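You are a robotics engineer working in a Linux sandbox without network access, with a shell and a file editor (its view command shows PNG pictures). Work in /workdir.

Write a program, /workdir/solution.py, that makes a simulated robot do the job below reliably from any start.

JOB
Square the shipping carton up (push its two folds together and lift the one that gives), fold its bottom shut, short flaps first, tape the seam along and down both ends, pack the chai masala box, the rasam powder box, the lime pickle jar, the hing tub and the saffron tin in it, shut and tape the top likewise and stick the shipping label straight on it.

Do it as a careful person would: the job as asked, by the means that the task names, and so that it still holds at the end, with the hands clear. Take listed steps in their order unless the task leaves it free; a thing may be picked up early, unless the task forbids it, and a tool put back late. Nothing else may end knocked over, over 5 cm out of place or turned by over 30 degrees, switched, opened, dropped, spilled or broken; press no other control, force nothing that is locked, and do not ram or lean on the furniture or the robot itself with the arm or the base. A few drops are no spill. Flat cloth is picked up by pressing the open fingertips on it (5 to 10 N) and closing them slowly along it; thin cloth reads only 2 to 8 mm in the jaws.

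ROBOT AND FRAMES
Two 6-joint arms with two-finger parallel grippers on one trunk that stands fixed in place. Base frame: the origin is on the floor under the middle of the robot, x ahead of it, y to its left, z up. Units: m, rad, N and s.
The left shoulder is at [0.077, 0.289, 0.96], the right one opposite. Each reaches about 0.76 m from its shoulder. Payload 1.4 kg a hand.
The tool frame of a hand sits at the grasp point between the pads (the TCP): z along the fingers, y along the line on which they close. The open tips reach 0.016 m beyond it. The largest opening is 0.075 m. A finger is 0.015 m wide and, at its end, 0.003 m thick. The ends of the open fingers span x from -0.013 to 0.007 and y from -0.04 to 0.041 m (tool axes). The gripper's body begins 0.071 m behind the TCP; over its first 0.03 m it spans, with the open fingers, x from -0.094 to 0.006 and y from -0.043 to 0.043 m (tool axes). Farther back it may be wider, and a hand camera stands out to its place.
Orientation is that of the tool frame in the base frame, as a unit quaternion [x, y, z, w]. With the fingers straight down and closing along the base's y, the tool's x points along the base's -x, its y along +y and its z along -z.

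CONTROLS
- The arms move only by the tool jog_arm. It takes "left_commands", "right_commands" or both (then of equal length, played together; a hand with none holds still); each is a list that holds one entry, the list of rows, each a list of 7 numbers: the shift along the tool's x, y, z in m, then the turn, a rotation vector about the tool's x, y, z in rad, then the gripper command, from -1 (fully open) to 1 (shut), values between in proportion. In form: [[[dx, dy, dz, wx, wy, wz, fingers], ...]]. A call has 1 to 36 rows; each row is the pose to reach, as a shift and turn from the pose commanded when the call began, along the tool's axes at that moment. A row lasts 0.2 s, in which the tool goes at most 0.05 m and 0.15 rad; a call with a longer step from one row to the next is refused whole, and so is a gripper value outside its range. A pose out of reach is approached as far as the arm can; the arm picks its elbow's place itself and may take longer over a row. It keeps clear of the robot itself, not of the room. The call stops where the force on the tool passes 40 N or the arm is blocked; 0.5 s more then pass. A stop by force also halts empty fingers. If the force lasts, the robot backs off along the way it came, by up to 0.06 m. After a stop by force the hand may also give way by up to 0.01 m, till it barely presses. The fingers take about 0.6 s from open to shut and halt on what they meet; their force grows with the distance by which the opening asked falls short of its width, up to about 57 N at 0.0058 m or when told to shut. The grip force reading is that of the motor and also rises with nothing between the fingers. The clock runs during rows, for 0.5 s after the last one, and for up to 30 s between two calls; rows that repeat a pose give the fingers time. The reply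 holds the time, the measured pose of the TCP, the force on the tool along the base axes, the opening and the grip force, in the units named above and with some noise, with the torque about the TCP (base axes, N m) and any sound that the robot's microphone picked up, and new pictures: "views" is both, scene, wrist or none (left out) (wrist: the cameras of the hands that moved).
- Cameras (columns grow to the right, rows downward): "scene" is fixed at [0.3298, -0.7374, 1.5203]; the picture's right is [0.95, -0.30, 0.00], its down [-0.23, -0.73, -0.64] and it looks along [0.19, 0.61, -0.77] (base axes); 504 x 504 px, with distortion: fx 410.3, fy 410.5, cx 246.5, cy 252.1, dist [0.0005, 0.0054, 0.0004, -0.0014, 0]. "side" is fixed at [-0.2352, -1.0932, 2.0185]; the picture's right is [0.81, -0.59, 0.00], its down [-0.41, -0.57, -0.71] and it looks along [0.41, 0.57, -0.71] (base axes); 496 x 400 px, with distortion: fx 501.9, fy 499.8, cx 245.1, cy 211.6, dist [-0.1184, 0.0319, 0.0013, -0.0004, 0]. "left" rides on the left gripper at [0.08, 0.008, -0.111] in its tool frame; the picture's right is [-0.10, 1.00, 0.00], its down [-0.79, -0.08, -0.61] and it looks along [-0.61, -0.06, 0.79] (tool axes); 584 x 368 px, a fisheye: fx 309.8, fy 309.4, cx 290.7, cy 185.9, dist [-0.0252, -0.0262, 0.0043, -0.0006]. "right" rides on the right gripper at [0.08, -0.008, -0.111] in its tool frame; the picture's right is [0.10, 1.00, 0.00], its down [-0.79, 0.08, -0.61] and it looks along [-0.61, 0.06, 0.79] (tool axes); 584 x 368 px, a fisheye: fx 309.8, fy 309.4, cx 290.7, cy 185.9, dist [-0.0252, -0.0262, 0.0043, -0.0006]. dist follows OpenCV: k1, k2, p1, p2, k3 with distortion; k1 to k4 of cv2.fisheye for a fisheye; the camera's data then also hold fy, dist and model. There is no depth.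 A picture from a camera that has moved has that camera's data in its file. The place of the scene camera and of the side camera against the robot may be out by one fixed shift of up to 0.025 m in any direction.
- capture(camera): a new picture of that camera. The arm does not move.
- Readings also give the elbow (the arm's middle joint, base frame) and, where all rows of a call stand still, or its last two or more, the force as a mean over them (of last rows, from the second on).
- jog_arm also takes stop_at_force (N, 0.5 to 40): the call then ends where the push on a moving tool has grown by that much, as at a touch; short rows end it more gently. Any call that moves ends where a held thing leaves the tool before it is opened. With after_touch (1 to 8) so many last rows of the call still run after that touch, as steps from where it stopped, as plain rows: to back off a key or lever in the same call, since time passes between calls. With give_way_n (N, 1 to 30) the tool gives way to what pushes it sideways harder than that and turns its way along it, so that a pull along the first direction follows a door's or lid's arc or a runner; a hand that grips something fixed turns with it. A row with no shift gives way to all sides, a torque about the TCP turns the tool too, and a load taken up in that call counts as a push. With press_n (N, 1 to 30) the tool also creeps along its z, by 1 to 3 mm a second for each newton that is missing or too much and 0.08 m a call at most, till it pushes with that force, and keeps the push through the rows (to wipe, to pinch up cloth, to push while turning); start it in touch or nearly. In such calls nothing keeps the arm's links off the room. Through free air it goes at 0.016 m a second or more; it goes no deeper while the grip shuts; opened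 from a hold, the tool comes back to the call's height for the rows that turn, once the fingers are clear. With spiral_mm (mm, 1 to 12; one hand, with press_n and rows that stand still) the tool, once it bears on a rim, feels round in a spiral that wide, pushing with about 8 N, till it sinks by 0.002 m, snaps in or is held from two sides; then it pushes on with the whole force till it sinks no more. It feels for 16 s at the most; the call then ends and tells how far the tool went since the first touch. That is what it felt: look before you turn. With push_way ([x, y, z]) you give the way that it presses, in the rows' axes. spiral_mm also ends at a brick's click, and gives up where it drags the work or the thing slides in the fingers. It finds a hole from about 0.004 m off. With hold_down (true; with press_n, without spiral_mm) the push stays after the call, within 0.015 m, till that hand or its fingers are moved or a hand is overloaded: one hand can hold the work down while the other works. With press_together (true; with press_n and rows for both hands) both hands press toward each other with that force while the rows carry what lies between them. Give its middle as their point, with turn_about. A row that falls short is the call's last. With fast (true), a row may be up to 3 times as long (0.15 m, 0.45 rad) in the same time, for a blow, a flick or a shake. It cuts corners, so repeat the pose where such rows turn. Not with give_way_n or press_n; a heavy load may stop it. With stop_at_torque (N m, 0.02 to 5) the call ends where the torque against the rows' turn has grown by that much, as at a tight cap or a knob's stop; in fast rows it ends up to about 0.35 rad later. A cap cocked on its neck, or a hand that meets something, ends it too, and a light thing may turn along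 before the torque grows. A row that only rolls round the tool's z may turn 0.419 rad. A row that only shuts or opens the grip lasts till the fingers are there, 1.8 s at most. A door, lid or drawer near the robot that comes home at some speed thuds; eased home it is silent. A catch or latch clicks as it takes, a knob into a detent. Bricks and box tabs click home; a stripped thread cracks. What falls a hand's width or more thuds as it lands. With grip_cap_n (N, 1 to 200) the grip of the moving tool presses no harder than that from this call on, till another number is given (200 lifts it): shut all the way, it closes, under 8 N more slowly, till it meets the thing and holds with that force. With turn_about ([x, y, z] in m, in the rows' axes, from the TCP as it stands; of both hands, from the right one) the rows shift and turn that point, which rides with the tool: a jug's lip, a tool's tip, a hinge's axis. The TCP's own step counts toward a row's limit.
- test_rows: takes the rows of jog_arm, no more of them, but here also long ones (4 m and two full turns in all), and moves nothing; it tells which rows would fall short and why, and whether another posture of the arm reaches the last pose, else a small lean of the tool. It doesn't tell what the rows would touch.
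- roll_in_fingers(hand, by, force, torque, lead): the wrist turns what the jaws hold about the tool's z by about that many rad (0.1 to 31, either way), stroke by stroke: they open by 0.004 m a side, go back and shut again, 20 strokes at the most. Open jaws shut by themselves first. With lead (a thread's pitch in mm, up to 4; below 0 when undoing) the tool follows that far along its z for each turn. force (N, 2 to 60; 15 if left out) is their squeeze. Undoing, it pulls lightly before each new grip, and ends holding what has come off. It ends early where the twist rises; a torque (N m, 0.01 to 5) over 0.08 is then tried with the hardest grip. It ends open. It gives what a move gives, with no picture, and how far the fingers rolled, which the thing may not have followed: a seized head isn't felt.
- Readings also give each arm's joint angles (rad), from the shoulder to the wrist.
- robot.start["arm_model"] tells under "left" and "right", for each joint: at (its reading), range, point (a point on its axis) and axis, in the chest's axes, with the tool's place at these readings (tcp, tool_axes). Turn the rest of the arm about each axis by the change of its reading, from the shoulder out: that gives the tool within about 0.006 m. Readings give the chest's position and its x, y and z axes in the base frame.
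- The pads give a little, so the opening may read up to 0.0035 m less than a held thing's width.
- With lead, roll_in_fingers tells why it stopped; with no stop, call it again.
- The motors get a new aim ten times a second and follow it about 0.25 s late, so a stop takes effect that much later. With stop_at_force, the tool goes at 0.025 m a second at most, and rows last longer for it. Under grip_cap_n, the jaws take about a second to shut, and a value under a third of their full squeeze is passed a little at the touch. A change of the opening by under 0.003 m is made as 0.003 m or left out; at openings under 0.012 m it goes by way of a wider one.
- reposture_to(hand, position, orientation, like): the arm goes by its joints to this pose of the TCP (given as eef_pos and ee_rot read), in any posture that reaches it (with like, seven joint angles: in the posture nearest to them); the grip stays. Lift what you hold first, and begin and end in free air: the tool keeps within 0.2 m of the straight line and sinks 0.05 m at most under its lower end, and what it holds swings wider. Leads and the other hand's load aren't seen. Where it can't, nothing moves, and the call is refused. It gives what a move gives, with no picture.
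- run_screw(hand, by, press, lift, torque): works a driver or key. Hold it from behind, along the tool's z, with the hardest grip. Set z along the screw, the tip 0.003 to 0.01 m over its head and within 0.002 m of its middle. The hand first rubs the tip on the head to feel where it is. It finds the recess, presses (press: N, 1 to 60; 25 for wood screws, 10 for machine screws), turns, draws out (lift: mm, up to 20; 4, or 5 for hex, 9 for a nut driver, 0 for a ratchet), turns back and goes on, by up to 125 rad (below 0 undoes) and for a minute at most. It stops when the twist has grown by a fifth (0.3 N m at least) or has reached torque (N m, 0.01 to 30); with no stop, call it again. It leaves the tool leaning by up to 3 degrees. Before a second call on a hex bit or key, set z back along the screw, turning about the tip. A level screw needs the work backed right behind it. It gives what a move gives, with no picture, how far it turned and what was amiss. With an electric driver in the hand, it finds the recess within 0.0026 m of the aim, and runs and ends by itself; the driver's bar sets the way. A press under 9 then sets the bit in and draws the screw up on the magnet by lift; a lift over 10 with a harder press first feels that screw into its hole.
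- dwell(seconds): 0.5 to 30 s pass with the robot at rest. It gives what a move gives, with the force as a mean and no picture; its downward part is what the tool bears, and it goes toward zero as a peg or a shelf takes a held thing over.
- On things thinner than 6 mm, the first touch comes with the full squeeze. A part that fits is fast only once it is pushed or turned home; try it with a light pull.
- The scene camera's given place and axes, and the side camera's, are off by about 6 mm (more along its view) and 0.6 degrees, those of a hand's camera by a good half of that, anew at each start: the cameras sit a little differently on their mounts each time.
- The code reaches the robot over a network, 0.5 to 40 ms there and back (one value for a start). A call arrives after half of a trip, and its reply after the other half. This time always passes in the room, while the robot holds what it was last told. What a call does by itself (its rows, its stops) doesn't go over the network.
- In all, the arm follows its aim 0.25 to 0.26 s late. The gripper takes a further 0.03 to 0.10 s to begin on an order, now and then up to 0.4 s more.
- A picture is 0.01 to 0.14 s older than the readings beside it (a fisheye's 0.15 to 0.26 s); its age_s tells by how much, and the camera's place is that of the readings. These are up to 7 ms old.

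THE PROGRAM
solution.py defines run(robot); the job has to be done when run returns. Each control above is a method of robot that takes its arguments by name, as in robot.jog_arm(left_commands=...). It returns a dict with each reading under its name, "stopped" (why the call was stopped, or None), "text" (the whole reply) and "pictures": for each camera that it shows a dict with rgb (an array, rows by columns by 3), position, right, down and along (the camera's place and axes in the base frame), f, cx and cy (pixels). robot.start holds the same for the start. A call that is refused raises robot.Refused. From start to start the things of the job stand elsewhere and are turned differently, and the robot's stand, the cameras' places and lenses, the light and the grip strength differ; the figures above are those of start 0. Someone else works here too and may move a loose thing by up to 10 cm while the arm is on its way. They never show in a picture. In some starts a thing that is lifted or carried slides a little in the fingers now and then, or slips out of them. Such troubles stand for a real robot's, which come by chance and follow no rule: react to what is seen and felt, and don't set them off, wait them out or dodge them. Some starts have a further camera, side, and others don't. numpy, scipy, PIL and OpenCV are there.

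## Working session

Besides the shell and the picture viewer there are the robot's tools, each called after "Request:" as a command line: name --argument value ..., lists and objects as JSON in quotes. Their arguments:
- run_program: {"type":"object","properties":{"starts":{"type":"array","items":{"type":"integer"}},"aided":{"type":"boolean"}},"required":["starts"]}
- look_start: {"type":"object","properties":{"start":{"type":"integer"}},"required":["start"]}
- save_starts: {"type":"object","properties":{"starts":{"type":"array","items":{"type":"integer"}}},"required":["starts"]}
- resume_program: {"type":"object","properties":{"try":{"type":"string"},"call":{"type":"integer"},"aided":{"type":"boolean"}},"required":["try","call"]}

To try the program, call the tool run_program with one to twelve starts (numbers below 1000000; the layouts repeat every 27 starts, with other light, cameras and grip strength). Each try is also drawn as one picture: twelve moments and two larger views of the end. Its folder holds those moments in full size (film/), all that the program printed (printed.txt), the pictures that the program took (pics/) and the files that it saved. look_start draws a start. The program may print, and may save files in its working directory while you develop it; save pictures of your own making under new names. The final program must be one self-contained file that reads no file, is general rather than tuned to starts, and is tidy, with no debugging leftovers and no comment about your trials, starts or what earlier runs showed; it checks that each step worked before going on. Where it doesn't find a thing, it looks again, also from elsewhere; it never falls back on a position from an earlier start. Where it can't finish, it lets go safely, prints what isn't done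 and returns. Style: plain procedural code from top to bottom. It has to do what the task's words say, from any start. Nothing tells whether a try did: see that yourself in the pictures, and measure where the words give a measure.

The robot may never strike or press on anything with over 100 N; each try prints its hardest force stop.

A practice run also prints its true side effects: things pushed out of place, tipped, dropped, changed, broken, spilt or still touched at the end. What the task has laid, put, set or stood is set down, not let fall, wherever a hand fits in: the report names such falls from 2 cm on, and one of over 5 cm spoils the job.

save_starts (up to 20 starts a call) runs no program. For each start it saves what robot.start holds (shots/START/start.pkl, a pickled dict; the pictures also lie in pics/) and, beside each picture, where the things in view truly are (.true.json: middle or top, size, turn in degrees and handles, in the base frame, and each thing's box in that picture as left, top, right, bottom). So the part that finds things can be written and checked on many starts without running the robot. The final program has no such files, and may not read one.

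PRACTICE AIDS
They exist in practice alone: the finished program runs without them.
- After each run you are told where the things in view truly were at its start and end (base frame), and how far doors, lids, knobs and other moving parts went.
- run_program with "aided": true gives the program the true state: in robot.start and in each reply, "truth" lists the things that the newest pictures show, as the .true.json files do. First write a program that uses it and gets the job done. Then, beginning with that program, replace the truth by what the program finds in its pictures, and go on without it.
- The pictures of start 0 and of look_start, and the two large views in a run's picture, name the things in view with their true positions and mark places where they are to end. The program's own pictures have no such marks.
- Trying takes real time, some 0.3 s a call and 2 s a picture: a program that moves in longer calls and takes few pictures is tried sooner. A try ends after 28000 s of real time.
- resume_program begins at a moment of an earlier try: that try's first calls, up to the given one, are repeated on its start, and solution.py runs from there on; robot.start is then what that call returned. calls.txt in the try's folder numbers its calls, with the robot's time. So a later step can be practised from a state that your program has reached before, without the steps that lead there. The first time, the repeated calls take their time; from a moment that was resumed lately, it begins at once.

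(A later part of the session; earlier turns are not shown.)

```bash
cd /workdir; cat src/things.py; cat solution.py; cat tools/lg.sh; ls tools
```

```text
from calib import *
from scipy.optimize import minimize

# Least and greatest hue (degrees) and saturation of the colours that things are told by.
HUES = {'red': (-14, 9, 0.3, 1), 'orange': (10, 23, 0.55, 1), 'tape': (20, 38, 0.53, 1), 'card': (24, 41, 0.27, 0.9), 'yellow': (41, 58, 0.6, 1),
        'cream': (42, 62, 0.22, 0.55), 'lime': (75, 124, 0.25, 1), 'green': (128, 168, 0.27, 1)}
# Length, breadth, height, whether it is round, and colours.
GOODS = {'hing tub': (0.04, 0.04, 0.062, True, 'yellow red'), 'saffron tin': (0.046, 0.046, 0.036, True, 'red'),
         'lime pickle jar': (0.052, 0.052, 0.07, True, 'lime cream'), 'chai masala box': (0.056, 0.034, 0.075, False, 'green'),
         'rasam powder box': (0.056, 0.034, 0.075, False, 'orange')}


def colours(cam):
    """A picture's pixels by colour."""
    if 'colours' not in cam:
        brown(cam)
        hue, sat, val = cv2.split(cv2.cvtColor(cam['im'] / 255, cv2.COLOR_RGB2HSV))
        hue = (hue + 40) % 360 - 40
        px = project(cam, ground(0.34, 0.72, -0.7, 0.34, TABLE, 0.006))
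        px = px[in_view(cam, px, 2)].astype(int)
        s, v = sat[px[:, 1], px[:, 0]], val[px[:, 1], px[:, 0]]
        v = v[(s < 0.09) & (v > 0.33)]
        if len(v) > 600:
            G.level[cam['name']] = np.percentile(v, 60)
        level = G.level.get(cam['name'], 0.55)
        C = {name: (hue > a) & (hue < b) & (sat > c) & (sat <= d) & (val > 0.3 * level) for name, (a, b, c, d) in HUES.items()}
        C['red'] &= val > 0.65 * level
        C['white'] = (sat < 0.25) & (val > min(1.35 * level, 0.92))
        C['paper'] = C['white'] | ((sat > 0.08) & (sat < 0.27) & (hue > 20) & (hue < 65) & (val > 1.05 * level))
        C['table'] = (sat < 0.12) & (val > 0.65 * level) & ~C['paper']
        C['dark'] = (sat < 0.35) & (val < 0.6 * level)
        cam['colours'] = C
    return cam['colours']


def votes(cam, kind):
    """Where a picture speaks for a thing (1) and against it (-1); kind is 'its colours / colours that cannot hide it'."""
    if kind not in cam:
        C = colours(cam)
        yes, no = (sum((C[name] for name in names.split()), np.zeros(cam['rgb'].shape[:2], np.float32)) > 0 for names in kind.split('/'))
        cam[kind] = cv2.GaussianBlur(yes.astype(np.float32) - (no & ~yes), (0, 0), 0.8)
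    return cam[kind]


def placed(x, P):
    """Points of a thing that stands on the table at x = (x, y, turn)."""
    return V(x[0], x[1], TABLE) + np.asarray(P) @ rot(Z, x[2]).T


def sweep(cams, stamp, turns, area, avoid=()):
    """The place in an area at which some points [(kind, x, y, z)] of a thing best match the pictures."""
    cell, rim = 0.005, 0.005 * math.ceil(max(math.hypot(x, y) for _, x, y, _ in stamp) / 0.005 + 1)
    maps = {}
    for kind, z in {(e[0], e[3]) for e in stamp}:
        P = ground(area[0] - rim, area[1] + rim, area[2] - rim, area[3] + rim, TABLE + z, cell)
        maps[kind, z] = 0
        for cam in cams:
            px = project(cam, P)
            maps[kind, z] += sample(votes(cam, kind), px) * (in_view(cam, px, 2) & ((P - cam['p']) @ cam['R'][:, 2] > 0))
    k = round(rim / cell)
    P = P[k:-k, k:-k]
    free = np.ones(P.shape[:2])
    for x, y, r in avoid:
        free *= np.hypot(P[..., 0] - x, P[..., 1] - y) > r
    best = (-1, None)
    for t in np.radians(turns):
        total = 0
        for kind, x, y, z in stamp:
            i, j = k + np.round(rot(Z, t)[:2, :2] @ V(x, y) / cell).astype(int)
            total = total + maps[kind, z][i:i + P.shape[0], j:j + P.shape[1]]
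        total = cv2.GaussianBlur(total * free / len(stamp), (0, 0), 1.0)
        i = np.unravel_index(total.argmax(), total.shape)
        if total[i] > best[0]:
            best = (total[i], V(*P[i][:2], t))
    return best[1]


def windows(cams, parts, margin):
    """For each picture that shows the parts, the votes round them at a scale that suits their size."""
    out = []
    for cam in cams:
        P = np.vstack([np.vstack(lumps) for lumps in parts.values()])
        if ((P - cam['p']) @ cam['R'][:, 2]).max() < 0.03:
            continue
        px, H, W = project(cam, P), *cam['rgb'].shape[:2]
        pad = margin * cam['f'][0] / np.linalg.norm(P.mean(0) - cam['p']) + 2
        lo, hi = np.maximum(px.min(0) - pad, 0).astype(int), np.minimum(px.max(0) + pad, (W, H)).astype(int)
        if (hi - lo).min() > 4:
            k = int(np.clip(400 / (hi - lo).max(), 1, 4))
            out.append((cam, lo, k, {kind: cv2.resize(votes(cam, kind)[lo[1]:hi[1], lo[0]:hi[0]], None, fx=k, fy=k) for kind in parts}))
    return out


def outlines(window, parts):
    """For each kind, a window's votes and the mask of the convex lumps of that kind."""
    cam, lo, k, crops = window
    for kind, lumps in parts.items():
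        px = np.clip(((project(cam, np.vstack(lumps)) - lo + 0.5) * k - 0.5) * 16, -3e5, 3e5).astype(np.int32)
        mask, i = np.zeros(crops[kind].shape, np.uint8), 0
        for lump in lumps:
            cv2.fillConvexPoly(mask, cv2.convexHull(px[i:i + len(lump)]), 1, cv2.LINE_8, 4)
            i += len(lump)
        yield crops[kind], mask


def match(cams, shape, x, steps, margin=0.04):
    """Moves a shape's unknowns x till its outline best matches the pictures.

    shape(x) gives {kind: [points of a convex lump]}. Returns x, the share of the votes inside the outline that
    speak for it, and the share of the outline that they fill in the best picture."""
    x, steps = np.array(x, float), np.array(steps, float)
    for scale in (1.0, 0.3):
        wins = windows(cams, shape(x), margin)
        if not wins:
            return x, 0.0, 0.0

        def lack(d):
            parts = shape(x + d * steps)
            return 2.0 * d @ d - sum(cv2.mean(crop, mask)[0] * cv2.countNonZero(mask) / w[2] ** 2 for w in wins for crop, mask in outlines(w, parts))
        simplex = np.vstack([np.zeros(len(x)), np.eye(len(x)) * scale]) - scale / (len(x) + 1)
        x = x + steps * minimize(lack, simplex[0], method='Nelder-Mead', options=dict(initial_simplex=simplex, xatol=0.03, fatol=1e9, maxfev=70 * len(x))).x
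    tally = np.array([sum(V(np.maximum(crop[mask > 0], 0).sum(), np.abs(crop[mask > 0]).sum(), mask.sum()) for crop, mask in outlines(w, shape(x))) / w[2] ** 2 for w in wins])
    return x, tally[:, 0].sum() / (tally[:, 1].sum() + 1), (tally[:, 0] / (tally[:, 2] + 30)).max()


def cuboid(x0, x1, y0, y1, z0, z1):
    return np.array([(x, y, z) for x in (x0, x1) for y in (y0, y1) for z in (z0, z1)])


def drum(x, y, r, z0, z1):
    return np.array([(x + r * math.cos(a), y + r * math.sin(a), z) for a in np.arange(16) * math.pi / 8 for z in (z0, z1)])


def find_good(cams, name, area=(0.2, 0.85, -0.35, 0.46)):
    """Place (x, y, turn) of one of the goods, or None."""
    a, b, high, is_round, hues = GOODS[name]
    kind = hues + ' / table'
    own = hues.split()[0] + ' / table'
    stamp = [(kind, x, y, high * 0.5) for x, y in ((0.012, 0), (-0.012, 0), (0, 0.012), (0, -0.012))] + [(kind, 0, 0, high * 0.9), (kind, 0, 0, high * 0.1)]
    stamp += [(own, 0, 0, high * (0.95 if 'lime' in own else 0.2))] * 4
    avoid = [(*G.at[n][:2], 0.03) for n in GOODS if n != name and n in G.at]
    avoid += [(*placed(G.at['gun'], V(x, -0.01, 0))[:2], 0.06) for x in (-0.12, -0.05, 0.04) if 'gun' in G.at]
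    x = sweep(cams, stamp, [0], area, avoid)
    body = drum(0, 0, a / 2, 0, high) if is_round else cuboid(-a / 2, a / 2, -b / 2, b / 2, 0, high)
    if is_round:
        x, pure, full = match(cams, lambda x: {kind: [placed((*x, 0), body)]}, x[:2], (0.008, 0.008), 0.02)
        x = V(*x, 0)
    else:
        x, pure, full = max((match(cams, lambda x: {kind: [placed(x, body)]}, (*x[:2], t), (0.008, 0.008, 0.5), 0.02) for t in (0, 1.05, 2.1)), key=lambda e: e[1] + e[2])
    log('   found', name, x.round(4), round(pure, 2), round(full, 2))  # dev
    return x if pure > 0.65 and full > 0.4 else None


def gun_shape(x):
    return {'tape red / table': [placed(x, drum(0.039, 0.008, 0.054, 0.005, 0.053))],
            'red / table card': [placed(x, cuboid(-0.1535, -0.025, -0.029, -0.009, 0.013, 0.045)), placed(x, drum(0.039, 0.008, 0.038, 0.053, 0.055))]}


def find_gun(cams, area=(0.3, 0.8, -0.8, -0.3)):
    """Place (x, y, turn) of the tape gun as it lies on its side, or None."""
    stamp = [('red / table card', x, -0.019, 0.04) for x in (-0.14, -0.11, -0.08, -0.05)] + [('red / table card', 0.039, 0.008, 0.055)] * 2
    stamp += [('tape / table', 0.039 + 0.046 * math.cos(a), 0.008 + 0.046 * math.sin(a), 0.052) for a in (0, 1.6, 3.1, 4.7)]
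    x, pure, full = match(cams, gun_shape, sweep(cams, stamp, range(-180, 180, 6), area), (0.006, 0.006, 0.06), 0.02)
    log('   found gun', x.round(4), round(pure, 2), round(full, 2))  # dev
    return x if pure > 0.8 and full > 0.4 else None


def find_label(cams, area=(0.35, 0.85, -0.15, 0.4)):
    """Middle and heading (from its free end into the feeder) of the label, or None."""
    stamp = [('white /', x, y, 0.075) for x in (-0.048, -0.024, 0, 0.024, 0.048) for y in (-0.03, 0.03)]
    stamp += [('/ white', x, y, 0.075) for x in (-0.048, -0.024, 0, 0.024, 0.048) for y in (-0.05, 0.05)]
    stamp += [('dark / white', 0.072, y, 0.075) for y in (-0.03, 0, 0.03)] + [('/ white', -0.07, y, 0.075) for y in (-0.03, 0, 0.03)]

    def shape(x):
        return {'white / table': [placed(x, cuboid(-0.057, 0.057, -0.038, 0.038, 0.075, 0.075))]}
    avoid = [(*placed(G.at['leaflet'], V(x, y, 0))[:2], 0.09) for x in (0.05, 0.15) for y in np.linspace(-0.18, 0.18, 7)]
    x, pure, full = match(cams, shape, sweep(cams, stamp, range(-90, 90, 6), area, avoid), (0.005, 0.005, 0.08), 0.02)
    log('   found label', x.round(4), round(pure, 2), round(full, 2))  # dev
    return x if pure > 0.55 and full > 0.4 else None


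def find_leaflet(cams):
    """Middle of the leaflet's front edge on the table, and the way it leans back."""
    stamp = [('paper / table', 0.02, y, 0.027) for y in np.linspace(-0.19, 0.19, 7)] + [('table / paper', -0.015, y, 0) for y in np.linspace(-0.19, 0.19, 7)]
    stamp += [('table / paper', 0.02, y, 0.027) for y in (-0.23, 0.23)]
    return sweep(cams, stamp, range(-24, 25, 2), (0.6, 0.95, -0.5, 0.1))


def find_edge(cams, axis, lo, hi, along):
    """Where along an axis (0 or 1), between lo and hi, the table top ends."""
    u, v = np.meshgrid(np.arange(min(lo, hi) - 0.016, max(lo, hi) + 0.016, 0.002), np.arange(*along, 0.01), indexing='ij')
    P = np.stack([*((u, v), (v, u))[axis], np.full(u.shape, TABLE)], -1)
    step = 0
    for cam in cams:
        px = project(cam, P)
        top = sample(votes(cam, 'table /'), px)[::int(np.sign(hi - lo))]
        seen = (in_view(cam, px, 2) & ((P - cam['p']) @ cam['R'][:, 2] > 0))[::int(np.sign(hi - lo))]
        step = step + sum(((top[8 + k:len(top) - 8 + k] - top[8 - k:len(top) - 8 - k]) * (seen[16:] & seen[:-16])).sum(1) for k in (2, 4, 8))
    return u[::int(np.sign(hi - lo)), 0][8 + step.argmax()]
import sys; sys.path.insert(0, '/workdir/src')
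from calib import *
from harness import *
OVER={'left':[(0.43, 0.1, 0.97, -60, 10, -100),(0.27, 0.11, 0.97, -50, 20, -50),(0.48, 0.25, 0.95, -50, 10, 10)],
      'right':[(0.48, -0.53, 1.0, -50, 40, -100),(0.22, -0.64, 0.97, -20, 20, -10),(0.46, -0.27, 1.04, -40, 30, 10)]}
def run(robot):
    begin(attach(robot)); T0=dict(G.spy.T)
    flat=calibrate(); G.flat=flat; shots=[view(n) for n in G.watchers if n in G.r['pictures']]; shots=[snap(n) for n in G.watchers]
    for i in range(3):
        swing({h:(V(*OVER[h][i][:3]),lean(*OVER[h][i][3:])) for h in HANDS},grip=-1.0,hold=2,views='wrist'); shots+=[view(h) for h in HANDS]
    dump('over',cams=[slim(c) for c in shots],flat=flat,T0=T0,fixed=G.fixed); ckpt('over')
#!/bin/bash
# lg.sh run [grep pattern]
for d in $(ls -d /workdir/runs/$1* | sort -t t -k3 -n); do echo "## $(basename $d)"; grep -E "${2:-.}" $d/log.txt | cut -c1-${W:-190}; done
crop.py
design.py
drawballs.py
earsearch.py
errmodel.py
gunsearch.py
jl.py
last.sh
lg.sh
m.py
mont.py
ortho.py
p.sh
pl.sh
plan.py
plan2.py
pnp.py
pr.sh
s1.py
t.py
test_adj.py
test_flat.py
test_things.py
tipsearch.py
up.py
```

```bash
cd /workdir; cat dev/tipping.py dev/folding.py dev/gunlib.py dev/taping.py dev/packing.py
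```

```text
from gunlib import *
SIDE={'left':1.0,'right':-1.0}
CLAMP={'left':(55,30,0),'right':(45,15,180)}
def clamp_pose(h,c,A,th,gap=0.0,F=0.0,g=0.0):
    B=A@rot(Y,deg(th)); s=SIDE[h]; a,dl,roll=CLAMP[h]
    return (*tip(c+A@V(0,s*(.124+gap),0), B@rot(Y,deg(dl-90))@lean(-90*s,a,roll)),g,-s*F*A@Y)
def tip_over(c,psi,far,low,o,goal,gpsi,F=12,t0=15,t1=80,g=0.0):
    A=rot(Z,psi)
    at=lambda c,A,th,gap=0.0,up=0,F=0: {h:clamp_pose(h,c+Z*up+A@rot(Y,deg(th))@o,A,t0+(t1-t0)*th/90,gap,F,g) for h in HANDS}
    def run(S,**kw): go({h:[s[h] for s in S] for h in HANDS},**kw)
    S=[]
    for th in (0,15,30,45,60,75,90):
        k=th/90; B=rot(Z,psi+(gpsi-psi)*k)
        p=c+(V(*goal,0)-c)*k; p[2]=TABLE+far*math.sin(deg(th))+low*math.cos(deg(th))+.006
        S.append(at(p,B,th,F=F))
    for h in HANDS: print(h,[np.round(rate(h,[s[h]],[n for n in G.blocks if n[:4] in('wall','flap','cart')]),3).tolist() for s in [at(c,A,0,.03)]+S])
    travel(at(c,A,0,.03),grip=g); settle(*HANDS)
    run([at(c,A,0,0),at(c,A,0,F=F/2),at(c,A,0,F=F),at(c,A,0,F=F)],step=.008,views='scene'); angles('clamped')
    for h in HANDS: report(h)
    for i in (0,2,4): run(S[i+1:i+3],step=.012,turn=.07,views='scene'); angles(str(i*15+30))
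    for h in HANDS: report(h)
    p[2]-=.012
    run([at(p,B,90,F=F)]*2,step=.006,views='scene'); angles('down')
    run([at(p,B,90,F=F/2),at(p,B,90),at(p,B,90,.03),at(p,B,90,.04,.03)],step=.015,views='scene'); angles('free')
def flap_way(pivot,psi,back,high,goal,gpsi,tau0,tau1,tau2,yaw,roll):
    """pivot: middle of the far lower edge; the upper flap's hinge lies back and high from it."""
    def at(p,ps,th,tau,bend=None,dz=0,off=0,g=1.0):
        A=rot(Z,ps); H=p+A@rot(Y,deg(th))@V(-back,0,high)+Z*dz
        B=A@rot(Y,deg(90-tau)); R=B@rot(Z,deg(yaw))@lean(0,90,roll)
        F=A@rot(Y,deg(90-tau if bend is None else bend))
        return tip(H-F@X*.085+(B@V(.028,0,off) if g>.65 or off else B@X*.014+F@X*.014),R,g)
    a=at(pivot,psi,0,tau0,0,0,.012,-1.0)
    reach=[(a[0]-rot(Z,psi)@X*.06,a[1],-1.0),a]
    pinch=[at(pivot,psi,0,tau0,(90-tau0)*.6,0,.01,.2),at(pivot,psi,0,tau0,None,0,0,.7),at(pivot,psi,0,tau0)]
    drag=[at(pivot+(goal-pivot)*k,psi+(gpsi-psi)*k,th,tau0+(tau1-tau0)*k,None,-.004*k) for k,th in ((.1,4),(.3,12),(.5,21),(.75,32),(1,42))]
    over=[at(goal,gpsi,th,tau1+(tau2-tau1)*(th-42)/48,th+2,-.008,0,g) for th,g in ((48,.6),(55,.4),(62,.2),(70,0),(80,-.2),(88,-.4))]
    return reach,pinch,drag,over
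def raise_by_flap(h,*a):
    reach,pinch,drag,over=flap_way(*a)
    print('margins',[round(rate(h,w,G.blocks.keys()-{'table'})[0],2) for w in (reach,pinch,drag,over)])
    travel({h:reach[0]},grip=-1.0); go({h:reach[1:]},step=.02)
    go({h:pinch+pinch[-1:]*2},step=.008,views='scene'); report(h,'pinch'); angles('pinch')
    go({h:drag},step=.015,views='scene'); report(h); angles('42')
    go({h:over[:3]},step=.012,views='scene'); report(h); angles('62')
    go({h:over[3:]},step=.012,views='scene'); report(h); angles('88')
    go({h:[(aim(h)[0]+Z*.025-X*.01,aim(h)[1],-.8),(aim(h)[0]+Z*.05-X*.03,aim(h)[1],-.8)]},step=.015,views='scene'); angles('free')
from tipping import *
def short_pose(h,c,psi,ph,a,pitch,d=.06,out=0.0,dv=0.0,roll=0):
    """c: middle of the rim"""
    A=rot(Z,psi); s=SIDE[h]; f=deg(ph); n=V(0,s*math.cos(f),math.sin(f)); t=V(0,-s*math.sin(f),math.cos(f))
    return tip(c+A@(V(dv,s*.12,-.004)+t*d+n*(.006+out)), A@lean(-90*s,a,roll)@rot(X,deg(pitch)*s*(1 if roll==0 else -1)))
def long_pose(h,c,psi,side,ph,a,pitch,d=.06,out=0.0,du=0.0,roll=0):
    """side +1: far flap. out>0: outer face, <0: inner face"""
    A=rot(Z,psi); s=SIDE[h]; f=deg(ph); n=V(side*math.cos(f),0,math.sin(f)); t=V(-side*math.sin(f),0,math.cos(f))
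    return tip(c+A@(V(side*.085,du,0)+t*d+n*out), A@lean(-90*s,a,roll)@rot(X,deg(pitch)*s*(1 if roll==0 else -1)))
def both(L,**kw): go({h:[s[h] for s in L] for h in HANDS},**kw)
def tube():
    snap('side'); T=things(); snap('scene'); T.update(things())
    l,r=(V(*T[f'shipping carton {n} wall']['centre']) for n in HANDS); c=(l+r)/2+Z*.051
    return c, math.atan2((l-r)[1],(l-r)[0])-math.pi/2
def short_push(h,c,psi,ph,M,d=.06,**k):
    s=SIDE[h]; f=deg(ph); n=rot(Z,psi)@V(0,s*math.cos(f),math.sin(f))
    return (*short_pose(h,c,psi,ph,d=d,**k),1.0,-n*M/d)
def panel(mid,along,up,length,height):
    return mid+up*height/2, np.column_stack([along,np.cross(up,along),up]), V(length,.004,height)/2
def sides(c,psi,skew=0.0):
    """name: (hinge middle, outward normal, length); skew = short walls' turn against square"""
    v,u=rot(Z,psi)@X,rot(Z,psi)@Y; w,n=rot(Z,psi+skew)@X,rot(Z,psi+skew)@Y
    return {'left':(c+u*.12-Z*.004,n,.17),'right':(c-u*.12-Z*.004,-n,.17),'far':(c+w*.085,v,.24),'near':(c-w*.085,-v,.24)}
def set_tube(c,psi,skew=0.0,**ang):
    G.blocks.pop('carton',None)
    for k,(m,n,L) in sides(c,psi,skew).items():
        f=deg(ang.get(k,0)); al=np.cross(Z,n)
        G.blocks['wall '+k]=panel(m,al,-Z,L,m[2]-TABLE); G.blocks['flap '+k]=panel(m,al,Z*math.cos(f)-n*math.sin(f),L,.085)
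def tube():
    snap('side'); T=things(); snap('scene'); T.update(things())
    l,r=(V(*T[f'shipping carton {n} wall']['centre']) for n in HANDS); c=(l+r)/2+Z*.051
    return c, math.atan2((l-r)[1],(l-r)[0])-math.pi/2, deg(T['shipping carton left wall']['now']-90)
def pinch_pose(name,c,psi,skew,ph,extra=0.0,pitch=20,d=.06,dv=0.0,g=1.0,down=0.0):
    m,n,L=sides(c,psi,skew)[name]; s=SIDE[name]; w=np.cross(n,Z)*s
    B=np.column_stack([w,np.cross(Z,w),Z])
    return (*tip(m+w*dv+rot(w,s*deg(ph))@Z*d, rot(w,s*deg(ph+extra))@B@lean(0,pitch)),g,-Z*down)
def bridge_pose(h,c,psi,up,u=-.072,dv=0.0,pitch=0,a=50,F=0):
    s=SIDE[h]; A=rot(Z,psi); R=A@rot(Y,-deg(pitch))@lean(-90*s,a,180)
    return c+A@V(dv,s*u,up)-R@V(-.013,0,.016),R,1.0,-Z*F
def long_pinch(h,c,psi,ph,extra,a,roll,u,d=.06,g=1.0,down=0.0):
    s=SIDE[h]; A=rot(Z,psi)
    return (*tip(c+A@(V(.087,s*u,0)+rot(Y,-deg(ph))@Z*d),A@rot(Y,-deg(ph+extra))@lean(-90*s,a,roll)),g,-Z*down)
GUN_BALLS=np.array([(x,-.019,0,.017) for x in (-.14,-.11,-.08,-.05,-.02)]+[(.039+.028*math.cos(a),.008+.028*math.sin(a),z,.026) for a in np.arange(6)*1.047 for z in (-.006,.006)]+[(.1415,-.0505,z,.012) for z in (-.018,0,.018)]+[(.105,-.03,z,.018) for z in (-.012,.012)])
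def carry_gun(h,g,m=.56):
    G.load[h]=(m,g[1].T@(V(.02,-.005,0)-g[0])); G.point[h]=g[1].T@(ROLLER-g[0]); G.held[h]=np.column_stack([(GUN_BALLS[:,:3]-g[0])@g[1],GUN_BALLS[:,3]])
def unload(h):
    G.load[h]=None; G.point[h]=Z*.016; G.held[h]=np.zeros((0,4))
def long_push(h,c,psi,side,ph,M,a,pitch,d=.06,out=0.0,du=0.0,roll=0):
    f=deg(ph); n=rot(Z,psi)@V(side*math.cos(f),0,math.sin(f))
    return (*long_pose(h,c,psi,side,ph,a,pitch,d,out+.006,du,roll),1.0,-n*M/d)
def hold_pose(c,psi,u,up,F=0,g=-1.0,a=42,dv=0.0,yaw=0):
    A=rot(Z,psi); return (*tip(c+A@V(dv,u,.002+up),A@lean(-90+yaw,a)),g,-Z*F)
def press_pose(h,c,psi,u,x,z,F=0*Z,g=-1.0,a=42,yaw=0,pitch=0):
    A=rot(Z,psi); s=SIDE[h]; return (*tip(c+A@V(x,u,z),A@rot(Y,-deg(pitch))@lean(-90*s+yaw,a)),g,A@F)
def long_pinch(h,c,psi,ph,extra,a,roll,u,d=.06,g=1.0,down=0.0,side=1):
    s=SIDE[h]; A=rot(Z,psi)
    return (*tip(c+A@(V(.086*side,s*u,0)+rot(Y,-side*deg(ph))@Z*d),A@rot(Y,-side*deg(ph+extra))@lean(-90*s,a,roll)),g,-Z*down)
def do(L,tag,step=.012,**kw):
    go(L,step=step,views='scene',**kw); angles(tag)
    for h in L: report(h)
sw=lambda L:{h:[s[h] for s in L] for h in HANDS}
def tube():
    T={}
    for n in ('side','scene'): snap(n); T.update(things())
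    t=T['shipping carton']; psi=deg((t['yaw']+180)%180-90); sk=deg(T['shipping carton left wall']['now']-90) if 'shipping carton left wall' in T else 0
    if all(f'shipping carton {n} wall' in T for n in HANDS):
        l,r=(V(*T[f'shipping carton {n} wall']['centre']) for n in HANDS); return (l+r)/2+Z*.051, math.atan(-(l-r)[0]/(l-r)[1]), sk
    return V(*t['centre'])+Z*.051+rot(Z,psi+sk)@X*.085*(1 if t['yaw']<0 else -1),psi,sk
def crease_short(goal):
    h='right'; ang={'far':-5}
    for name,e0,pitch in (('right',0,28),('left',15,30)):
        c,psi,sk=tube(); print(c,psi,sk); set_tube(c,psi,sk,**ang); goal=V(*goal[:2],c[2])
        at=lambda ph,ex,k,m=0,**kw: pinch_pose(name,c+(goal-c)*m,psi*(1-m),sk*k,ph,ex,pitch,d=kw.pop('d',.055),**kw)
        travel({h:at(0,e0,1,d=.115)},grip=-1.0)
        do({h:[at(0,e0,1,g=-1),at(0,e0,1,g=0),at(0,e0/2,1,g=.7),at(0,0,1),at(0,0,1),at(0,0,1,1,down=-1),at(0,0,1,1,down=3)]},'pinch',.01,turn=.08)
        do({h:[at(5,10,.8,1,down=5),at(20,14,.4,1,down=6),at(35,14,0,1,down=6),at(45,14,0,1,down=6)]},'45',.01,turn=.08)
        do({h:[at(25,0,0,1,down=1),at(22,0,0,1,g=0),at(22,0,0,1,d=.125,g=0)]},'free',.01,turn=.08)
        ang[name]=22
def fold_short():
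    c,psi,sk=tube(); print(c,psi,sk); set_tube(c,psi,0,left=25,right=25,far=-5)
    def at(ph,M=.2,**k):
        s={h:short_push(h,c,psi,ph,M,a=42,pitch=-22,**k) for h in HANDS}
        p,R,g,F=s['right']; s['right']=(*tip(p+R[:,2]*.016,rot(Z,psi)@rot(Y,-deg(4))@lean(90,42,180)),g,F); return s
    travel(at(25,0,out=.04),grip=1.0)
    do(sw([at(25,0),at(35,.1),at(45,.15),at(60),at(75),at(90),at(105),at(80,.05),at(60,0),at(45,0,out=.02)]),'free')
def fold_long():
    c,psi,sk=tube(); print(c,psi,sk); set_tube(c,psi,0,left=52,right=52,far=-5)
    lp=lambda ph,ex,**k: long_pinch('left',c,psi,ph,ex,70,0,.09,**k)
    travel({'left':lp(0,10,d=.12)},grip=-.6)
    do({'left':[lp(0,10,g=-.6),lp(0,10,g=.2),lp(-2,4,g=.7),lp(-3,0,down=1),lp(-3,0,down=4)]},'pinch')
    br=lambda up,**k: bridge_pose('right',c,psi,up,dv=-.024,pitch=2,a=46,**k)
    do({'right':[br(.085,u=.03),br(.085),br(.05,F=1),br(-.006,F=5)]},'bridge')
    do({'left':[lp(5,10,down=5),lp(25,8,down=6),lp(42,8,down=6)]},'45',turn=.08)
    do({'right':[br(.04),br(.11,u=-.05)]},'unbridge')
    do({'left':[lp(50,8,down=6)]},'58',turn=.08); set_tube(c,psi,0,left=90,right=90,far=58)
    def fp(ph,F,out=0):
        f=deg(ph); A=rot(Z,psi); return (*tip(c+A@V(.085-.05*math.sin(f),-.07,.05*math.cos(f)+.003+out),A@lean(70,45,30)),1.0,A@V(-.3*math.cos(f),0,-1)*F)
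    travel({'right':fp(58,0,.04)},grip=1.0)
    do({'right':[fp(58,0),fp(58,4)]},'on')
    p,R=aim('left')
    do({'left':[(p,R,.4,0*Z),(p,R,.4),(p+rot(Z,psi)@V(0,.06,.025),R,.4)]},'left off')
    do({'right':[fp(75,7),fp(90,10),fp(90,13)]},'far shut')
    c0=c; c,psi,sk=tube(); print(c,psi,sk); set_tube(c,psi,0,left=90,right=90,far=90)
    lp=lambda ph,ex,**k: long_pinch('left',c,psi,ph,ex,78,0,.09,side=-1,**k)
    a=lp(0,0,g=0); off=rot(Z,psi)@V(0,.06,.03)
    travel({'left':(a[0]+off,a[1])},grip=-.3)
    do({'left':[lp(0,5,g=-.3),lp(0,5,g=.4),lp(3,5,g=.7),lp(8,8,down=1),lp(8,8,down=1),lp(25,8,down=2),lp(52,8,down=2)]},'52',turn=.08)
    a=lp(28,0,g=.2)
    do({'left':[lp(28,0),a,(a[0]+off,a[1],.2)]},'free')
    set_tube(c,psi,0,left=90,right=90,far=90,near=28)
    pr=lambda x,z,F=0*Z: press_pose('left',c,psi,.06,x,z,F,a=54)
    travel({'left':pr(-.04,.11)},grip=-1.0)
    do({'left':[pr(-.04,.066),pr(-.02,.066,V(2,0,-1)),pr(0,.055,V(3,0,-3)),pr(.004,.04,V(3,0,-4)),pr(.004,.02,V(2,0,-7)),pr(0,.002,V(0,0,-12)),pr(0,.002,V(0,0,-18))]},'shut')
    do({'right':[fp(90,0,.01),fp(90,0,.06)]},'right off')
class Flap:
    """poses for one flap"""
    def __init__(s,name,c,psi,skew,tilt,off=0.0):
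        s.m,s.n,L=sides(c,psi,skew)[name]; s.k=np.cross(s.n,Z); s.tilt=tilt
        s.way=s.k*np.sign(s.k@rot(Z,psi)@(X if name in HANDS else -Y)); s.m=s.m-s.way*off
    def at(s,ph,th,w=0.0,d=.055,M=0.0,down=0.0,up=0.0,tilt=None,g=None):
        R=rot(s.k,deg(th))@lean(math.degrees(math.atan2(s.way[1],s.way[0])),s.tilt if tilt is None else tilt)
        F=rot(s.k,deg(ph)); p=s.m+F@Z*d-rot(s.k,deg(th))@s.n*max(0,w/2-.002)+Z*up
        return (*tip(p,R),1-w/.0375 if g is None else g,-F@s.n*M/d-Z*down)
def fold_flap(h,f,f2,last,M,e0=0,bend=47,extra=12,between_=None,tilt2=None,edge=.003):
    travel({h:f.at(0,e0,d=.115)},grip=-.6)
    go({h:[f.at(0,e0,g=-.6),f.at(0,e0/2,g=.3),f.at(0,0,g=.7),f.at(0,0),f.at(0,0)]},step=.012,turn=.08); report(h,'pinch')
    if G.r[h+'_grasp_force']<30: fingers(h,.7); fingers(h,1.0); report(h,'again')
    f=f2
    go({h:[f.at(0,0,down=3)]},step=.01,turn=.08)
    if between_: between_(0)
    do({h:[f.at(5,5+extra*.7,down=5),f.at(20,20+extra,down=6),f.at(bend-10,bend-10+extra,down=6)]},'bent',.01,turn=.08)
    if between_: between_(1)
    b=bend+8; t2=f.tilt if tilt2 is None else tilt2
    do({h:[f.at(bend,bend+extra,down=5),f.at(b,b,M=M*.7,down=1),f.at(b,b-12,.018,M=M*.7),f.at(b+3,b-30,.034,M=M*.7,up=edge/2),f.at(b+7,0,.052,M=M*.7,up=edge,tilt=t2)]},'rolled',.01,turn=.1)
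    do({h:[f.at(75,0,.058,M=M*.85,up=edge,tilt=t2,d=.052),f.at(last,0,.058,M=M,up=edge,tilt=t2,d=.05),f.at(last,0,.058,M=M,up=edge,tilt=t2,d=.05,down=1)]},'down')
    do({h:[f.at(70,0,.058,M=M*.4,up=edge,tilt=t2),f.at(50,0,.058,up=edge,tilt=t2,d=.06),f.at(50,0,.058,up=.07,tilt=t2,d=.06)]},'free',.02)
def close_flaps(goal):
    ang={'far':-5}
    for name,e0,pitch in (('right',0,28),('left',15,30)):
        c,psi,sk=tube(); print(c,psi,sk); set_tube(c,psi,sk,**ang)
        fold_flap('right',Flap(name,c,psi,sk,pitch),Flap(name,V(*goal[:2],c[2]),0,sk*.5,pitch),102,.22,e0)
        ang[name]=52
    c,psi,sk=tube(); print(c,psi,sk); set_tube(c,psi,0,**ang); ckpt('short')
    br=lambda up,u=-.067,**k: bridge_pose('right',c,psi,up,u,dv=-.026,pitch=2,a=47,**k)
    def bridge(i):
        if i==0:
            travel({'right':br(.09,-.05)},grip=1.0); do({'right':[br(.08,-.075),br(.05,-.072,F=1),br(-.006,F=5)]},'bridge')
        else: do({'right':[br(.04),br(.11,u=-.05)]},'unbridge')
    f=Flap('far',c,psi,0,70,.09); fold_flap('left',f,f,90,.4,bend=52,extra=8,between_=bridge,tilt2=58,edge=.007)
    c,psi,sk=tube(); print(c,psi,sk); set_tube(c,psi,0,left=90,right=90,far=48); ckpt('far')
    f=Flap('near',c,psi,0,78,.09); fold_flap('left',f,f,90,.4,bend=50,extra=8,tilt2=58,edge=.007)
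def close_long():
    c,psi,sk=tube(); print(c,psi,sk); set_tube(c,psi,0,left=52,right=52,far=-5)
    br=lambda up,u=-.067,**k: bridge_pose('right',c,psi,up,u,dv=-.026,pitch=2,a=47,**k)
    def bridge(i):
        if i==0:
            do({'right':[br(.09,.03),br(.08,-.075),br(.05,-.072,F=1),br(-.006,F=5)]},'bridge')
        else: do({'right':[br(.04),br(.11,u=-.05)]},'unbridge')
    f=Flap('far',c,psi,0,70,.09); fold_flap('left',f,f,90,.4,bend=52,extra=8,between_=bridge,tilt2=58,edge=.007)
    c,psi,sk=tube(); print(c,psi,sk); set_tube(c,psi,0,left=90,right=90,far=48); ckpt('far')
    f=Flap('near',c,psi,0,78,.09); fold_flap('left',f,f,90,.4,bend=52,extra=8,tilt2=58,edge=.007)
def pinch(h,f,e0=0):
    travel({h:f.at(0,e0,d=.115)},grip=-.6)
    go({h:[f.at(0,e0,g=-.6),f.at(0,e0/2,g=.3),f.at(0,0,g=.7),f.at(0,0),f.at(0,0)]},step=.012,turn=.08); report(h,'pinch')
    if G.r[h+'_grasp_force']<30: fingers(h,.7); fingers(h,1.0); report(h,'again')
def close_long():
    c,psi,sk=tube(); print(c,psi,sk); set_tube(c,psi,0,left=52,right=52,far=-5); A=rot(Z,psi)
    br=lambda up,u=-.067,**k: bridge_pose('right',c,psi,up,u,dv=-.026,pitch=2,a=47,**k)
    f=Flap('far',c,psi,0,70,.09); h='left'
    pinch(h,f); go({h:[f.at(0,0,down=3)]})
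    do({'right':[br(.09,.03),br(.08,-.075),br(.05,-.072,F=1),br(-.006,F=5)]},'bridge')
    do({h:[f.at(5,11,down=5),f.at(20,28,down=6),f.at(40,45,down=5)]},'bent',.01,turn=.08)
    do({'right':[br(.04),br(.11,u=-.05)]},'unbridge')
    do({h:[f.at(55,57,down=4),f.at(70,70,down=4)]},'70',.01,turn=.08); set_tube(c,psi,0,left=90,right=90,far=70)
    def fp(ph,F,out=0):
        a=deg(ph); return (*tip(c+A@V(.085-.058*math.sin(a),-.035,.058*math.cos(a)+.003+out),A@lean(70,40,20)),1.0,-A@V(math.cos(a),0,math.sin(a))*F)
    print(rate('right',[fp(70,0,.04),fp(90,0)],first=22))
    travel({'right':fp(70,0,.04)},grip=1.0)
    do({'right':[fp(72,0),fp(76,7)]},'on')
    p,R=aim(h)
    do({h:[(p,R,.65,0*Z),(p,R,.65),(p,R,.65),(p+A@V(0,.06,.008),R,.65)]},'left off')
    do({'right':[fp(90,10),fp(90,18)]},'far shut')
    c,psi,sk=tube(); print(c,psi,sk); set_tube(c,psi,0,left=90,right=90,far=90); ckpt('far')
    f=Flap('near',c,psi,0,78,.09); pinch(h,f); M=.4; edge=.007; t2=56; b=62
    do({h:[f.at(5,11,down=3),f.at(20,28,down=4),f.at(45,50,down=4),f.at(b,b,M=M*.7)]},'bent',.01,turn=.08)
    do({h:[f.at(b,b-12,.018,M=M*.7),f.at(b+3,b-30,.034,M=M*.7,up=edge/2),f.at(b+7,0,.06,M=M*.8,up=edge,tilt=t2)]},'rolled',.01,turn=.1)
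    do({h:[f.at(80,0,.075,M=M,up=edge,tilt=t2,d=.05),press_pose(h,c,psi,.085,0,.003,-Z*16,a=t2),press_pose(h,c,psi,.085,0,.003,-Z*18,a=t2)]},'down')
    do({'right':[fp(90,0,.01),fp(90,0,.06)]},'right off')
def close_long():
    c,psi,sk=tube(); print(c,psi,sk); set_tube(c,psi,0,left=52,right=52,far=-5); A=rot(Z,psi)
    br=lambda up,u=-.067,dv=-.026,a=47,**k: bridge_pose('right',c,psi,up,u,dv=dv,pitch=2,a=a,**k)
    f=Flap('far',c,psi,0,70,.09); h='left'
    pinch(h,f); go({h:[f.at(0,0,down=3)]})
    do({'right':[br(.09,.03),br(.08,-.075),br(.05,-.072,F=1),br(-.006,F=5)]},'bridge')
    do({h:[f.at(5,11,down=5),f.at(20,28,down=6),f.at(40,45,down=5)]},'bent',.01,turn=.08)
    do({'right':[br(.04),br(.11,u=-.03)]},'unbridge')
    do({h:[f.at(55,57,down=4),f.at(72,72,down=4)]},'70',.01,turn=.08)
    a=f.at(38,38,g=.3)
    do({h:[f.at(38,38),a,(a[0]+A@V(0,.06,.03),a[1],.3)]},'free',.01,turn=.1); set_tube(c,psi,0,left=90,right=90,far=38); ckpt('far')
    f=Flap('near',c,psi,0,78,.09); pinch(h,f)
    do({h:[f.at(5,11,down=3),f.at(20,28,down=4),f.at(45,50,down=4),f.at(68,68,down=4)]},'bent',.01,turn=.08)
    bar=lambda up,F=0,dv=.008: br(up,-.025,dv,50,F=F)
    do({'right':[bar(.11,0,.015),bar(.075,0,.015),bar(.05,3,.015),bar(.025,6),bar(.018,9)]},'bar')
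    p,R=aim(h)
    do({h:[(p,R,.65,0*Z),(p,R,.65),(p,R,.65),(p+A@V(0,.06,.008),R,.65)]},'left off')
    do({'right':[bar(0,12,.003),bar(-.002,15,.003)]},'down'); set_tube(c,psi,0,left=90,right=90,far=90,near=90)
    c1,psi1,sk=tube(); print(c1,psi1,sk)
    pr=lambda z,F=0: press_pose(h,c1,psi1,.085,0,z,-Z*F,a=54)
    travel({h:pr(.04)},grip=-1.0)
    do({h:[pr(.004),pr(.002,18)]},'hold')
    do({'right':[bar(.01),bar(.1)]},'right off')
def close_long():
    c,psi,sk=tube(); print(c,psi,sk); set_tube(c,psi,0,left=52,right=52,far=-5); A=rot(Z,psi)
    br=lambda up,u=-.067,dv=-.026,a=47,**k: bridge_pose('right',c,psi,up,u,dv=dv,pitch=2,a=a,**k)
    bar=lambda up,dv,F=0: br(up,-.025,dv,50,F=F)
    f=Flap('far',c,psi,0,70,.09); h='left'
    pinch(h,f); go({h:[f.at(0,0,down=3)]})
    do({'right':[br(.09,.03),br(.08,-.075),br(.05,-.072,F=1),br(-.006,F=5)]},'bridge')
    do({h:[f.at(5,11,down=5),f.at(20,28,down=6),f.at(40,45,down=5)]},'bent',.01,turn=.08)
    do({'right':[br(.04),br(.09,u=-.04)]},'unbridge')
    do({h:[f.at(55,57,down=4),f.at(64,64,down=4)],'right':[bar(.08,0),bar(.07,.031)]},'64',.01,turn=.08); settle('right')
    def leave():
        p,R=aim(h); do({h:[(p,R,.65,0*Z),(p,R,.65),(p,R,.65),(p+A@V(0,.06,.012),R,.65)]},'left off')
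    do({'right':[bar(.04,.031,1),bar(.03,.031,6)]},'bar'); leave()
    do({'right':[bar(.01,.033,8),bar(.002,.036,10)]},'far shut')
    c,psi,sk=tube(); print(c,psi,sk); set_tube(c,psi,0,left=90,right=90,far=90); ckpt('far')
    f=Flap('near',c,psi,0,78,.09); pinch(h,f)
    do({h:[f.at(5,11,down=3),f.at(20,28,down=4),f.at(50,55,down=4)]},'bent',.01,turn=.08)
    do({'right':[bar(.04,.036,2),bar(.085,.036),bar(.08,.002)]},'lifted'); go({h:[f.at(64,64,down=4)]},step=.01,turn=.08); settle('right')
    do({'right':[bar(.055,.002,1),bar(.04,.002,5),bar(.03,.002,11)]},'bar'); leave()
    do({'right':[bar(.01,0,14),bar(0,0,16)]},'down'); set_tube(c,psi,0,left=90,right=90,far=90,near=90)
    c1,psi1,sk=tube(); print(c1,psi1,sk)
    pr=lambda z,F=0: press_pose(h,c1,psi1,.085,0,z,-Z*F,a=54)
    travel({h:pr(.04)},grip=-1.0)
    do({h:[pr(.004),pr(.002,18)]},'hold')
    do({'right':[bar(.01,0),bar(.1,0)]},'right off')

def tube():
    T={}
    for n in ('side','scene'): snap(n); T.update(things())
    t=T['shipping carton']; yaw=deg(t['yaw']); sk=deg(T['shipping carton left wall']['now']-90) if 'shipping carton left wall' in T else 0
    psi=(yaw+math.pi)%math.pi-math.pi/2
    if all(f'shipping carton {n} wall' in T for n in HANDS):
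        l,r=(V(*T[f'shipping carton {n} wall']['centre']) for n in HANDS); return (l+r)/2+Z*.051, math.atan(-(l-r)[0]/(l-r)[1]), sk
    return V(*t['centre'])+Z*.051-rot(Z,psi+sk)@X*.086,psi,sk
from dbg import *
ROLLER=V(.1415,-.0505,0)
def grasp(gx,t,flip):
    R=rot(Y,-deg(t))@DOWN
    if flip: R=R@rot(Z,math.pi)
    return V(gx,-.019,-.003),R
def gun(p,s,psi):
    a=deg(psi); gx=-math.cos(a)*s-math.sin(a)*Z; gy=-math.sin(a)*s+math.cos(a)*Z
    R=np.column_stack([gx,gy,np.cross(gx,gy)]); return p-R@ROLLER,R
def on(o,g,d=0*Z): return o[0]+o[1]@g[0]+d, o[1]@g[1]
def gunrep(tag):
    t=things().get('red tape gun'); print('   gun',tag,t and {k:t[k] for k in t if k not in('name','box')})
    for n,t in things().items():
        if 'tape' in n and n!='red tape gun': print('   ',t)
def gunerr(tag=''):
    t=things().get('red tape gun')
    if not t: print('   no gun',tag); return
    p,R=pose('right'); Rg=R@G.g[1].T; o=p-Rg@G.g[0]
    d=V(*t['centre'])-V(*t['handles'][0][:3]) if t.get('handles') else None
    print('   gun',tag,'true-model (gun axes) mm',(Rg.T@(V(*t['centre'])-o)*1000).round(0),'tilt',t['tilt'],round(math.degrees(math.acos(Rg[2,2])),1),'yaw',t['yaw'],round(math.degrees(math.atan2(Rg[1,0],Rg[0,0])),1),'pitch',round(math.degrees(math.asin(-Rg[2,0]))),'handle',d is not None and (Rg.T@d*1000).round(0))
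def gunfix():
    """dev: corrects the grip model by the truth (gun nose down)"""
    t=things().get('red tape gun'); p,R=pose('right'); Rg=R@G.g[1].T
    d=deg(t['tilt'])-math.acos(Rg[2,2]); Rg=Rg@rot(Y,d); o=V(*t['centre'])
    G.g=(Rg.T@(p-o),Rg.T@R)
from folding import *
class Seam:
    def __init__(s,c,psi): s.c,s.psi,s.A=c,psi,rot(Z,psi)
    def roller(s,u,z,pitch,along=0.0,down=0.0,v=0.0):
        return (*on(gun(s.c+s.A@V(v,u,z),s.A@Y,pitch),G.g),1.0,s.A@V(0,along,-down))
    def stop(s,gap=0.0,F=0.0,up=0.0):
        return (*tip(s.c+s.A@V(0,.124+gap,-.04+up),s.A@lean(-90,62)),-1.0,-s.A@Y*F)
    def vee(s,gap=0.0,k=0.0):
        R=s.A@lean(-90,45,-90); return s.c+s.A@V(0,.122,0)+R[:,2]*(.004-gap),R,-.07,s.A@V(0,-8,-6)*k
    def hook(s,gap=0.0,k=0.0):
        R=s.A@lean(-108,46,-90); return s.c+s.A@V(.045,-.122,gap)+R@V(.003,-.008,.01),R,1.0,s.A@V(0,5,-7.5)*k
    def pad(s,gap=0.0,N=0.0,H=0.0):
        R=s.A@lean(-145,42,-90); return s.c+s.A@V(.05,.0,.002+gap)-R@V(0,-.0375,.016),R,-1.0,s.A@V(0,H,-N)
    def where(s):
        p,R=pose('right'); return s.A.T@(p+R@G.point['right']-s.c)
def roll(S,L,tag,step=.008,**kw):
    go({'right':L},step=step,turn=.08,**kw); print(f'[{G.n}]',tag,(S.where()*1000).round(0),G.r['right_force']); return 'rip' in G.r['text']
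def tack(S):
    at=S.roller
    go({'right':[at(-.16,.05,85),at(-.10,.04,85)]},step=.02); settle('right')
    roll(S,[at(-.10,.014,85),at(-.10,.014,85,0,5),at(-.10,.014,85,0,10),at(-.10,.014,85,0,10),at(-.01,.014,100,2,10)],'tack',views='scene')
    roll(S,[at(-.01,.014,135,0,7),at(-.01,.018,150,0,7),at(-.01,.018,150,0,7)],'cut')
    roll(S,[at(-.01,.02,150),at(-.02,.05,140),at(-.1,.06,100),at(-.17,.04,85)],'off',.02,views='scene')
def turn_box(S,goal,gpsi):
    set_tube(S.c,S.psi,0,left=90,right=90,far=90,near=90)
    travel({'left':S.stop(.03),'right':S.roller(-.165,-.055,85)},pace=.08); fingers('left',-1)
    go({'left':[S.stop(),S.stop(0,2)],'right':[S.roller(-.134,-.055,85),S.roller(-.134,-.055,85,2)]},step=.008)
    L=[Seam(S.c+(V(*goal,S.c[2])-S.c)*k,S.psi+(gpsi-S.psi)*k) for k in np.linspace(.2,1,5)]
    do({'left':[s.stop(0,2) for s in L],'right':[s.roller(-.134,-.055,85,2) for s in L]},'turned',.012,turn=.07)
    c,psi,_=tube(); print(c,math.degrees(psi)); return Seam(c,psi)
def strip(S,W=9,N=12):
    at=S.roller; set_tube(S.c,S.psi,0,left=90,right=90,far=90,near=90)
    go({'left':[S.stop(.03),S.stop(.04,0,.05)],'right':[at(-.155,-.06,85)]*2},step=.015); 
    travel({'left':S.pad(.03)},grip=-1.0); settle('left','right'); G.point['left']=V(0,-.0375,.016)
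    go({'left':[S.pad(.002),S.pad(0,N/2),S.pad(0,N),S.pad(0,N)]},step=.01); report('left'); pad=S.pad
    c,psi,_=tube(); S=Seam(c,psi); at=S.roller; S.pad=pad; print(c,psi)
    def both(R,L,tag,**kw):
        go({'right':R,'left':L},step=.008,turn=.08,**kw); print(f'[{G.n}]',tag,(S.where()*1000).round(0),G.r['right_force']); report('left')
    both([at(-.138,-.06,85),at(-.134,-.06,85,1)]+[at(-.134,-.06,85,W*k) for k in (.4,.7,1,1)],[S.pad(0,N)]*2+[S.pad(0,N,-W*k*.35) for k in (.4,.7,1,1)],'on wall',views='scene'); angles()
    roll(S,[at(-.134,-.018,82,W,-1)],'wall',views='scene'); angles()
    both([at(-.134,-.016,82,W/2),at(-.136,-.012,80),at(-.14,-.008,80)],[S.pad(0,N,-W*.17),S.pad(0,N)],'ease')
    roll(S,[at(-.138,.024,74),at(-.095,.024,74),at(-.095,.014,74,0,5),at(-.095,.014,74,0,10),at(-.07,.014,72,1,10),at(0,.014,65,1,10)],'corner',views='scene'); angles()
    roll(S,[at(.05,.014,55,1,10),at(.10,.014,44,1,10)],'top',views='scene')
    roll(S,[at(.10,.014,42,0,4),at(.105,.024,42),at(.148,.02,40,v=-.008),at(.148,-.03,40,v=-.008)],'over',views='scene'); angles()
    both([at(.134,-.03,40,-W*k,v=-.008) for k in (.1,.4,.7,1,1)],[S.pad(0,N,W*k*.35) for k in (.1,.4,.7,1,1)],'on wall 2',views='scene'); angles()
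    roll(S,[at(.134,-.065,40,-W,1,v=-.008)],'down',views='scene'); angles()
    both([at(.134,-.062,40,-W/2),at(.136,-.062,40),at(.145,-.062,40)],[S.pad(0,N,W*.17),S.pad(0,N)],'ease')
    roll(S,[at(.17,-.05,50),at(.17,.09,70)],'off',.015,views='scene')
    go({'left':[S.pad(0,N/2),S.pad(),S.pad(.04)]},step=.02); G.point['left']=Z*.016; travel({'left':(V(.42,.2,1.0),lean(-30,45))},grip=-1.0)
    roll(S,[at(0,.06,70),at(-.15,.03,70)],'back',.02,views='scene')
    return S
def gun_down(o):
    h='right'; g=G.g
    travel({h:on(o,g,Z*.05)},pace=.08); settle(h)
    go({h:[on(o,g,Z*.004)]},step=.01); unload(h); go({h:[on(o,g)]*2}); fingers(h,-.3)
    go({h:[on(o,g,Z*.06)]},views='scene'); gunrep('put'); G.blocks['gun']=block(o[0],math.atan2(o[1][1,0],o[1][0,0]),(.307,.125,.058))
from taping import *
# length, breadth, height, round
GOODS={'chai masala box':(.056,.034,.075,False),'rasam powder box':(.056,.034,.075,False),'lime pickle jar':(.052,.052,.07,True),
       'hing tub':(.04,.04,.062,True),'saffron tin':(.046,.046,.036,True)}
def set_good(name,p,yaw,floor=TABLE):
    a,b,H,rnd=GOODS[name]; G.blocks[name]=block((p[0],p[1],floor+H/2),yaw,(a*(.92 if rnd else 1),b*(.92 if rnd else 1),H))
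def hold_height(name): return GOODS[name][2]-.012
def good_balls(name,R,turn):
    a,b,H,rnd=GOODS[name]; r=min(b,H)/2; zg=hold_height(name)
    P=[V(x*math.cos(turn),x*math.sin(turn),z-zg) for x in {-(a-b)/2,(a-b)/2} for z in (r,H-r)]
    return np.array([(*(p@R),b/2) for p in P])
def grip_for(w): return max(-1.0,1-w/.0375)
def picks(name,p,yaw,tilts):
    a,b,H,rnd=GOODS[name]; out=[]
    for hd in (np.arange(-180,180,15) if rnd else math.degrees(yaw)+np.arange(4)*90):
        w=a if rnd or abs(math.cos(deg(hd)-yaw))<.5 else b
        for t in tilts:
            P=V(p[0],p[1],TABLE+hold_height(name)); R=lean(hd,t)
            up=unit(Z-R[:,2]*.5)
            m,r=rate('left',[(P,R),(P+up*.05,R)],(name,),min(.075,w+.02))
            if m>.1: out.append((min(m,.3)*.05+min(r,.02),hd,t,w,m,r))
    return sorted(out,reverse=True)
def pick(name,p,yaw,hd,t,w):
    h='left'; P=V(p[0],p[1],TABLE+hold_height(name)); R=lean(hd,t); up=unit(Z-R[:,2]*.5)
    travel({h:(P+up*.05,R)},grip=grip_for(w+.024)); settle(h)
    go({h:[(P,R)]},step=.012); settle(h); fingers(h,1.0,grip_cap_n=25); report(h,'grip')
    G.blocks.pop(name); G.held[h]=good_balls(name,R,yaw); G.load[h]=(.1,np.zeros(3))
    go({h:[(P+Z*.03,R)]},step=.012); report(h,'lift')
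def entry(name,c,psi,v,u,hd,t):
    A=rot(Z,psi); P=V(c[0],c[1],TABLE+.008+hold_height(name))+A@V(v,u,0); hd+=math.degrees(psi); mid=A@V(-v*.6,np.clip(u,-.07,.07)-u,0)
    top=P+mid+Z*.2; t2=next(k for k in range(t,80,3) if solve('left',top,lean(hd,k))[1]>.2 or k>75)
    t1=next(k for k in range(t,80,2) if solve('left',P+mid+Z*.11,lean(hd,k))[1]>.15 or k>75)
    return [(top,lean(hd,t2)),(P+mid+Z*.11,lean(hd,t1)),(P+mid*.7+Z*.05,lean(hd,t)),(P+Z*.012,lean(hd,t)),(P,lean(hd,t))]
def put(name,way,w):
    h='left'
    travel({h:way[0]}); settle(h); go({h:way[1:-1]},step=.015); settle(h); report(h,'low')
    go({h:[(way[-1][0]-Z*.002,way[-1][1])]*2},step=.006); report(h,'down'); unload(h)
    fingers(h,grip_for(w+.012)); go({h:[(way[-1][0]+Z*.025,way[-1][1])]+way[2::-1]},step=.02,views='scene')
```

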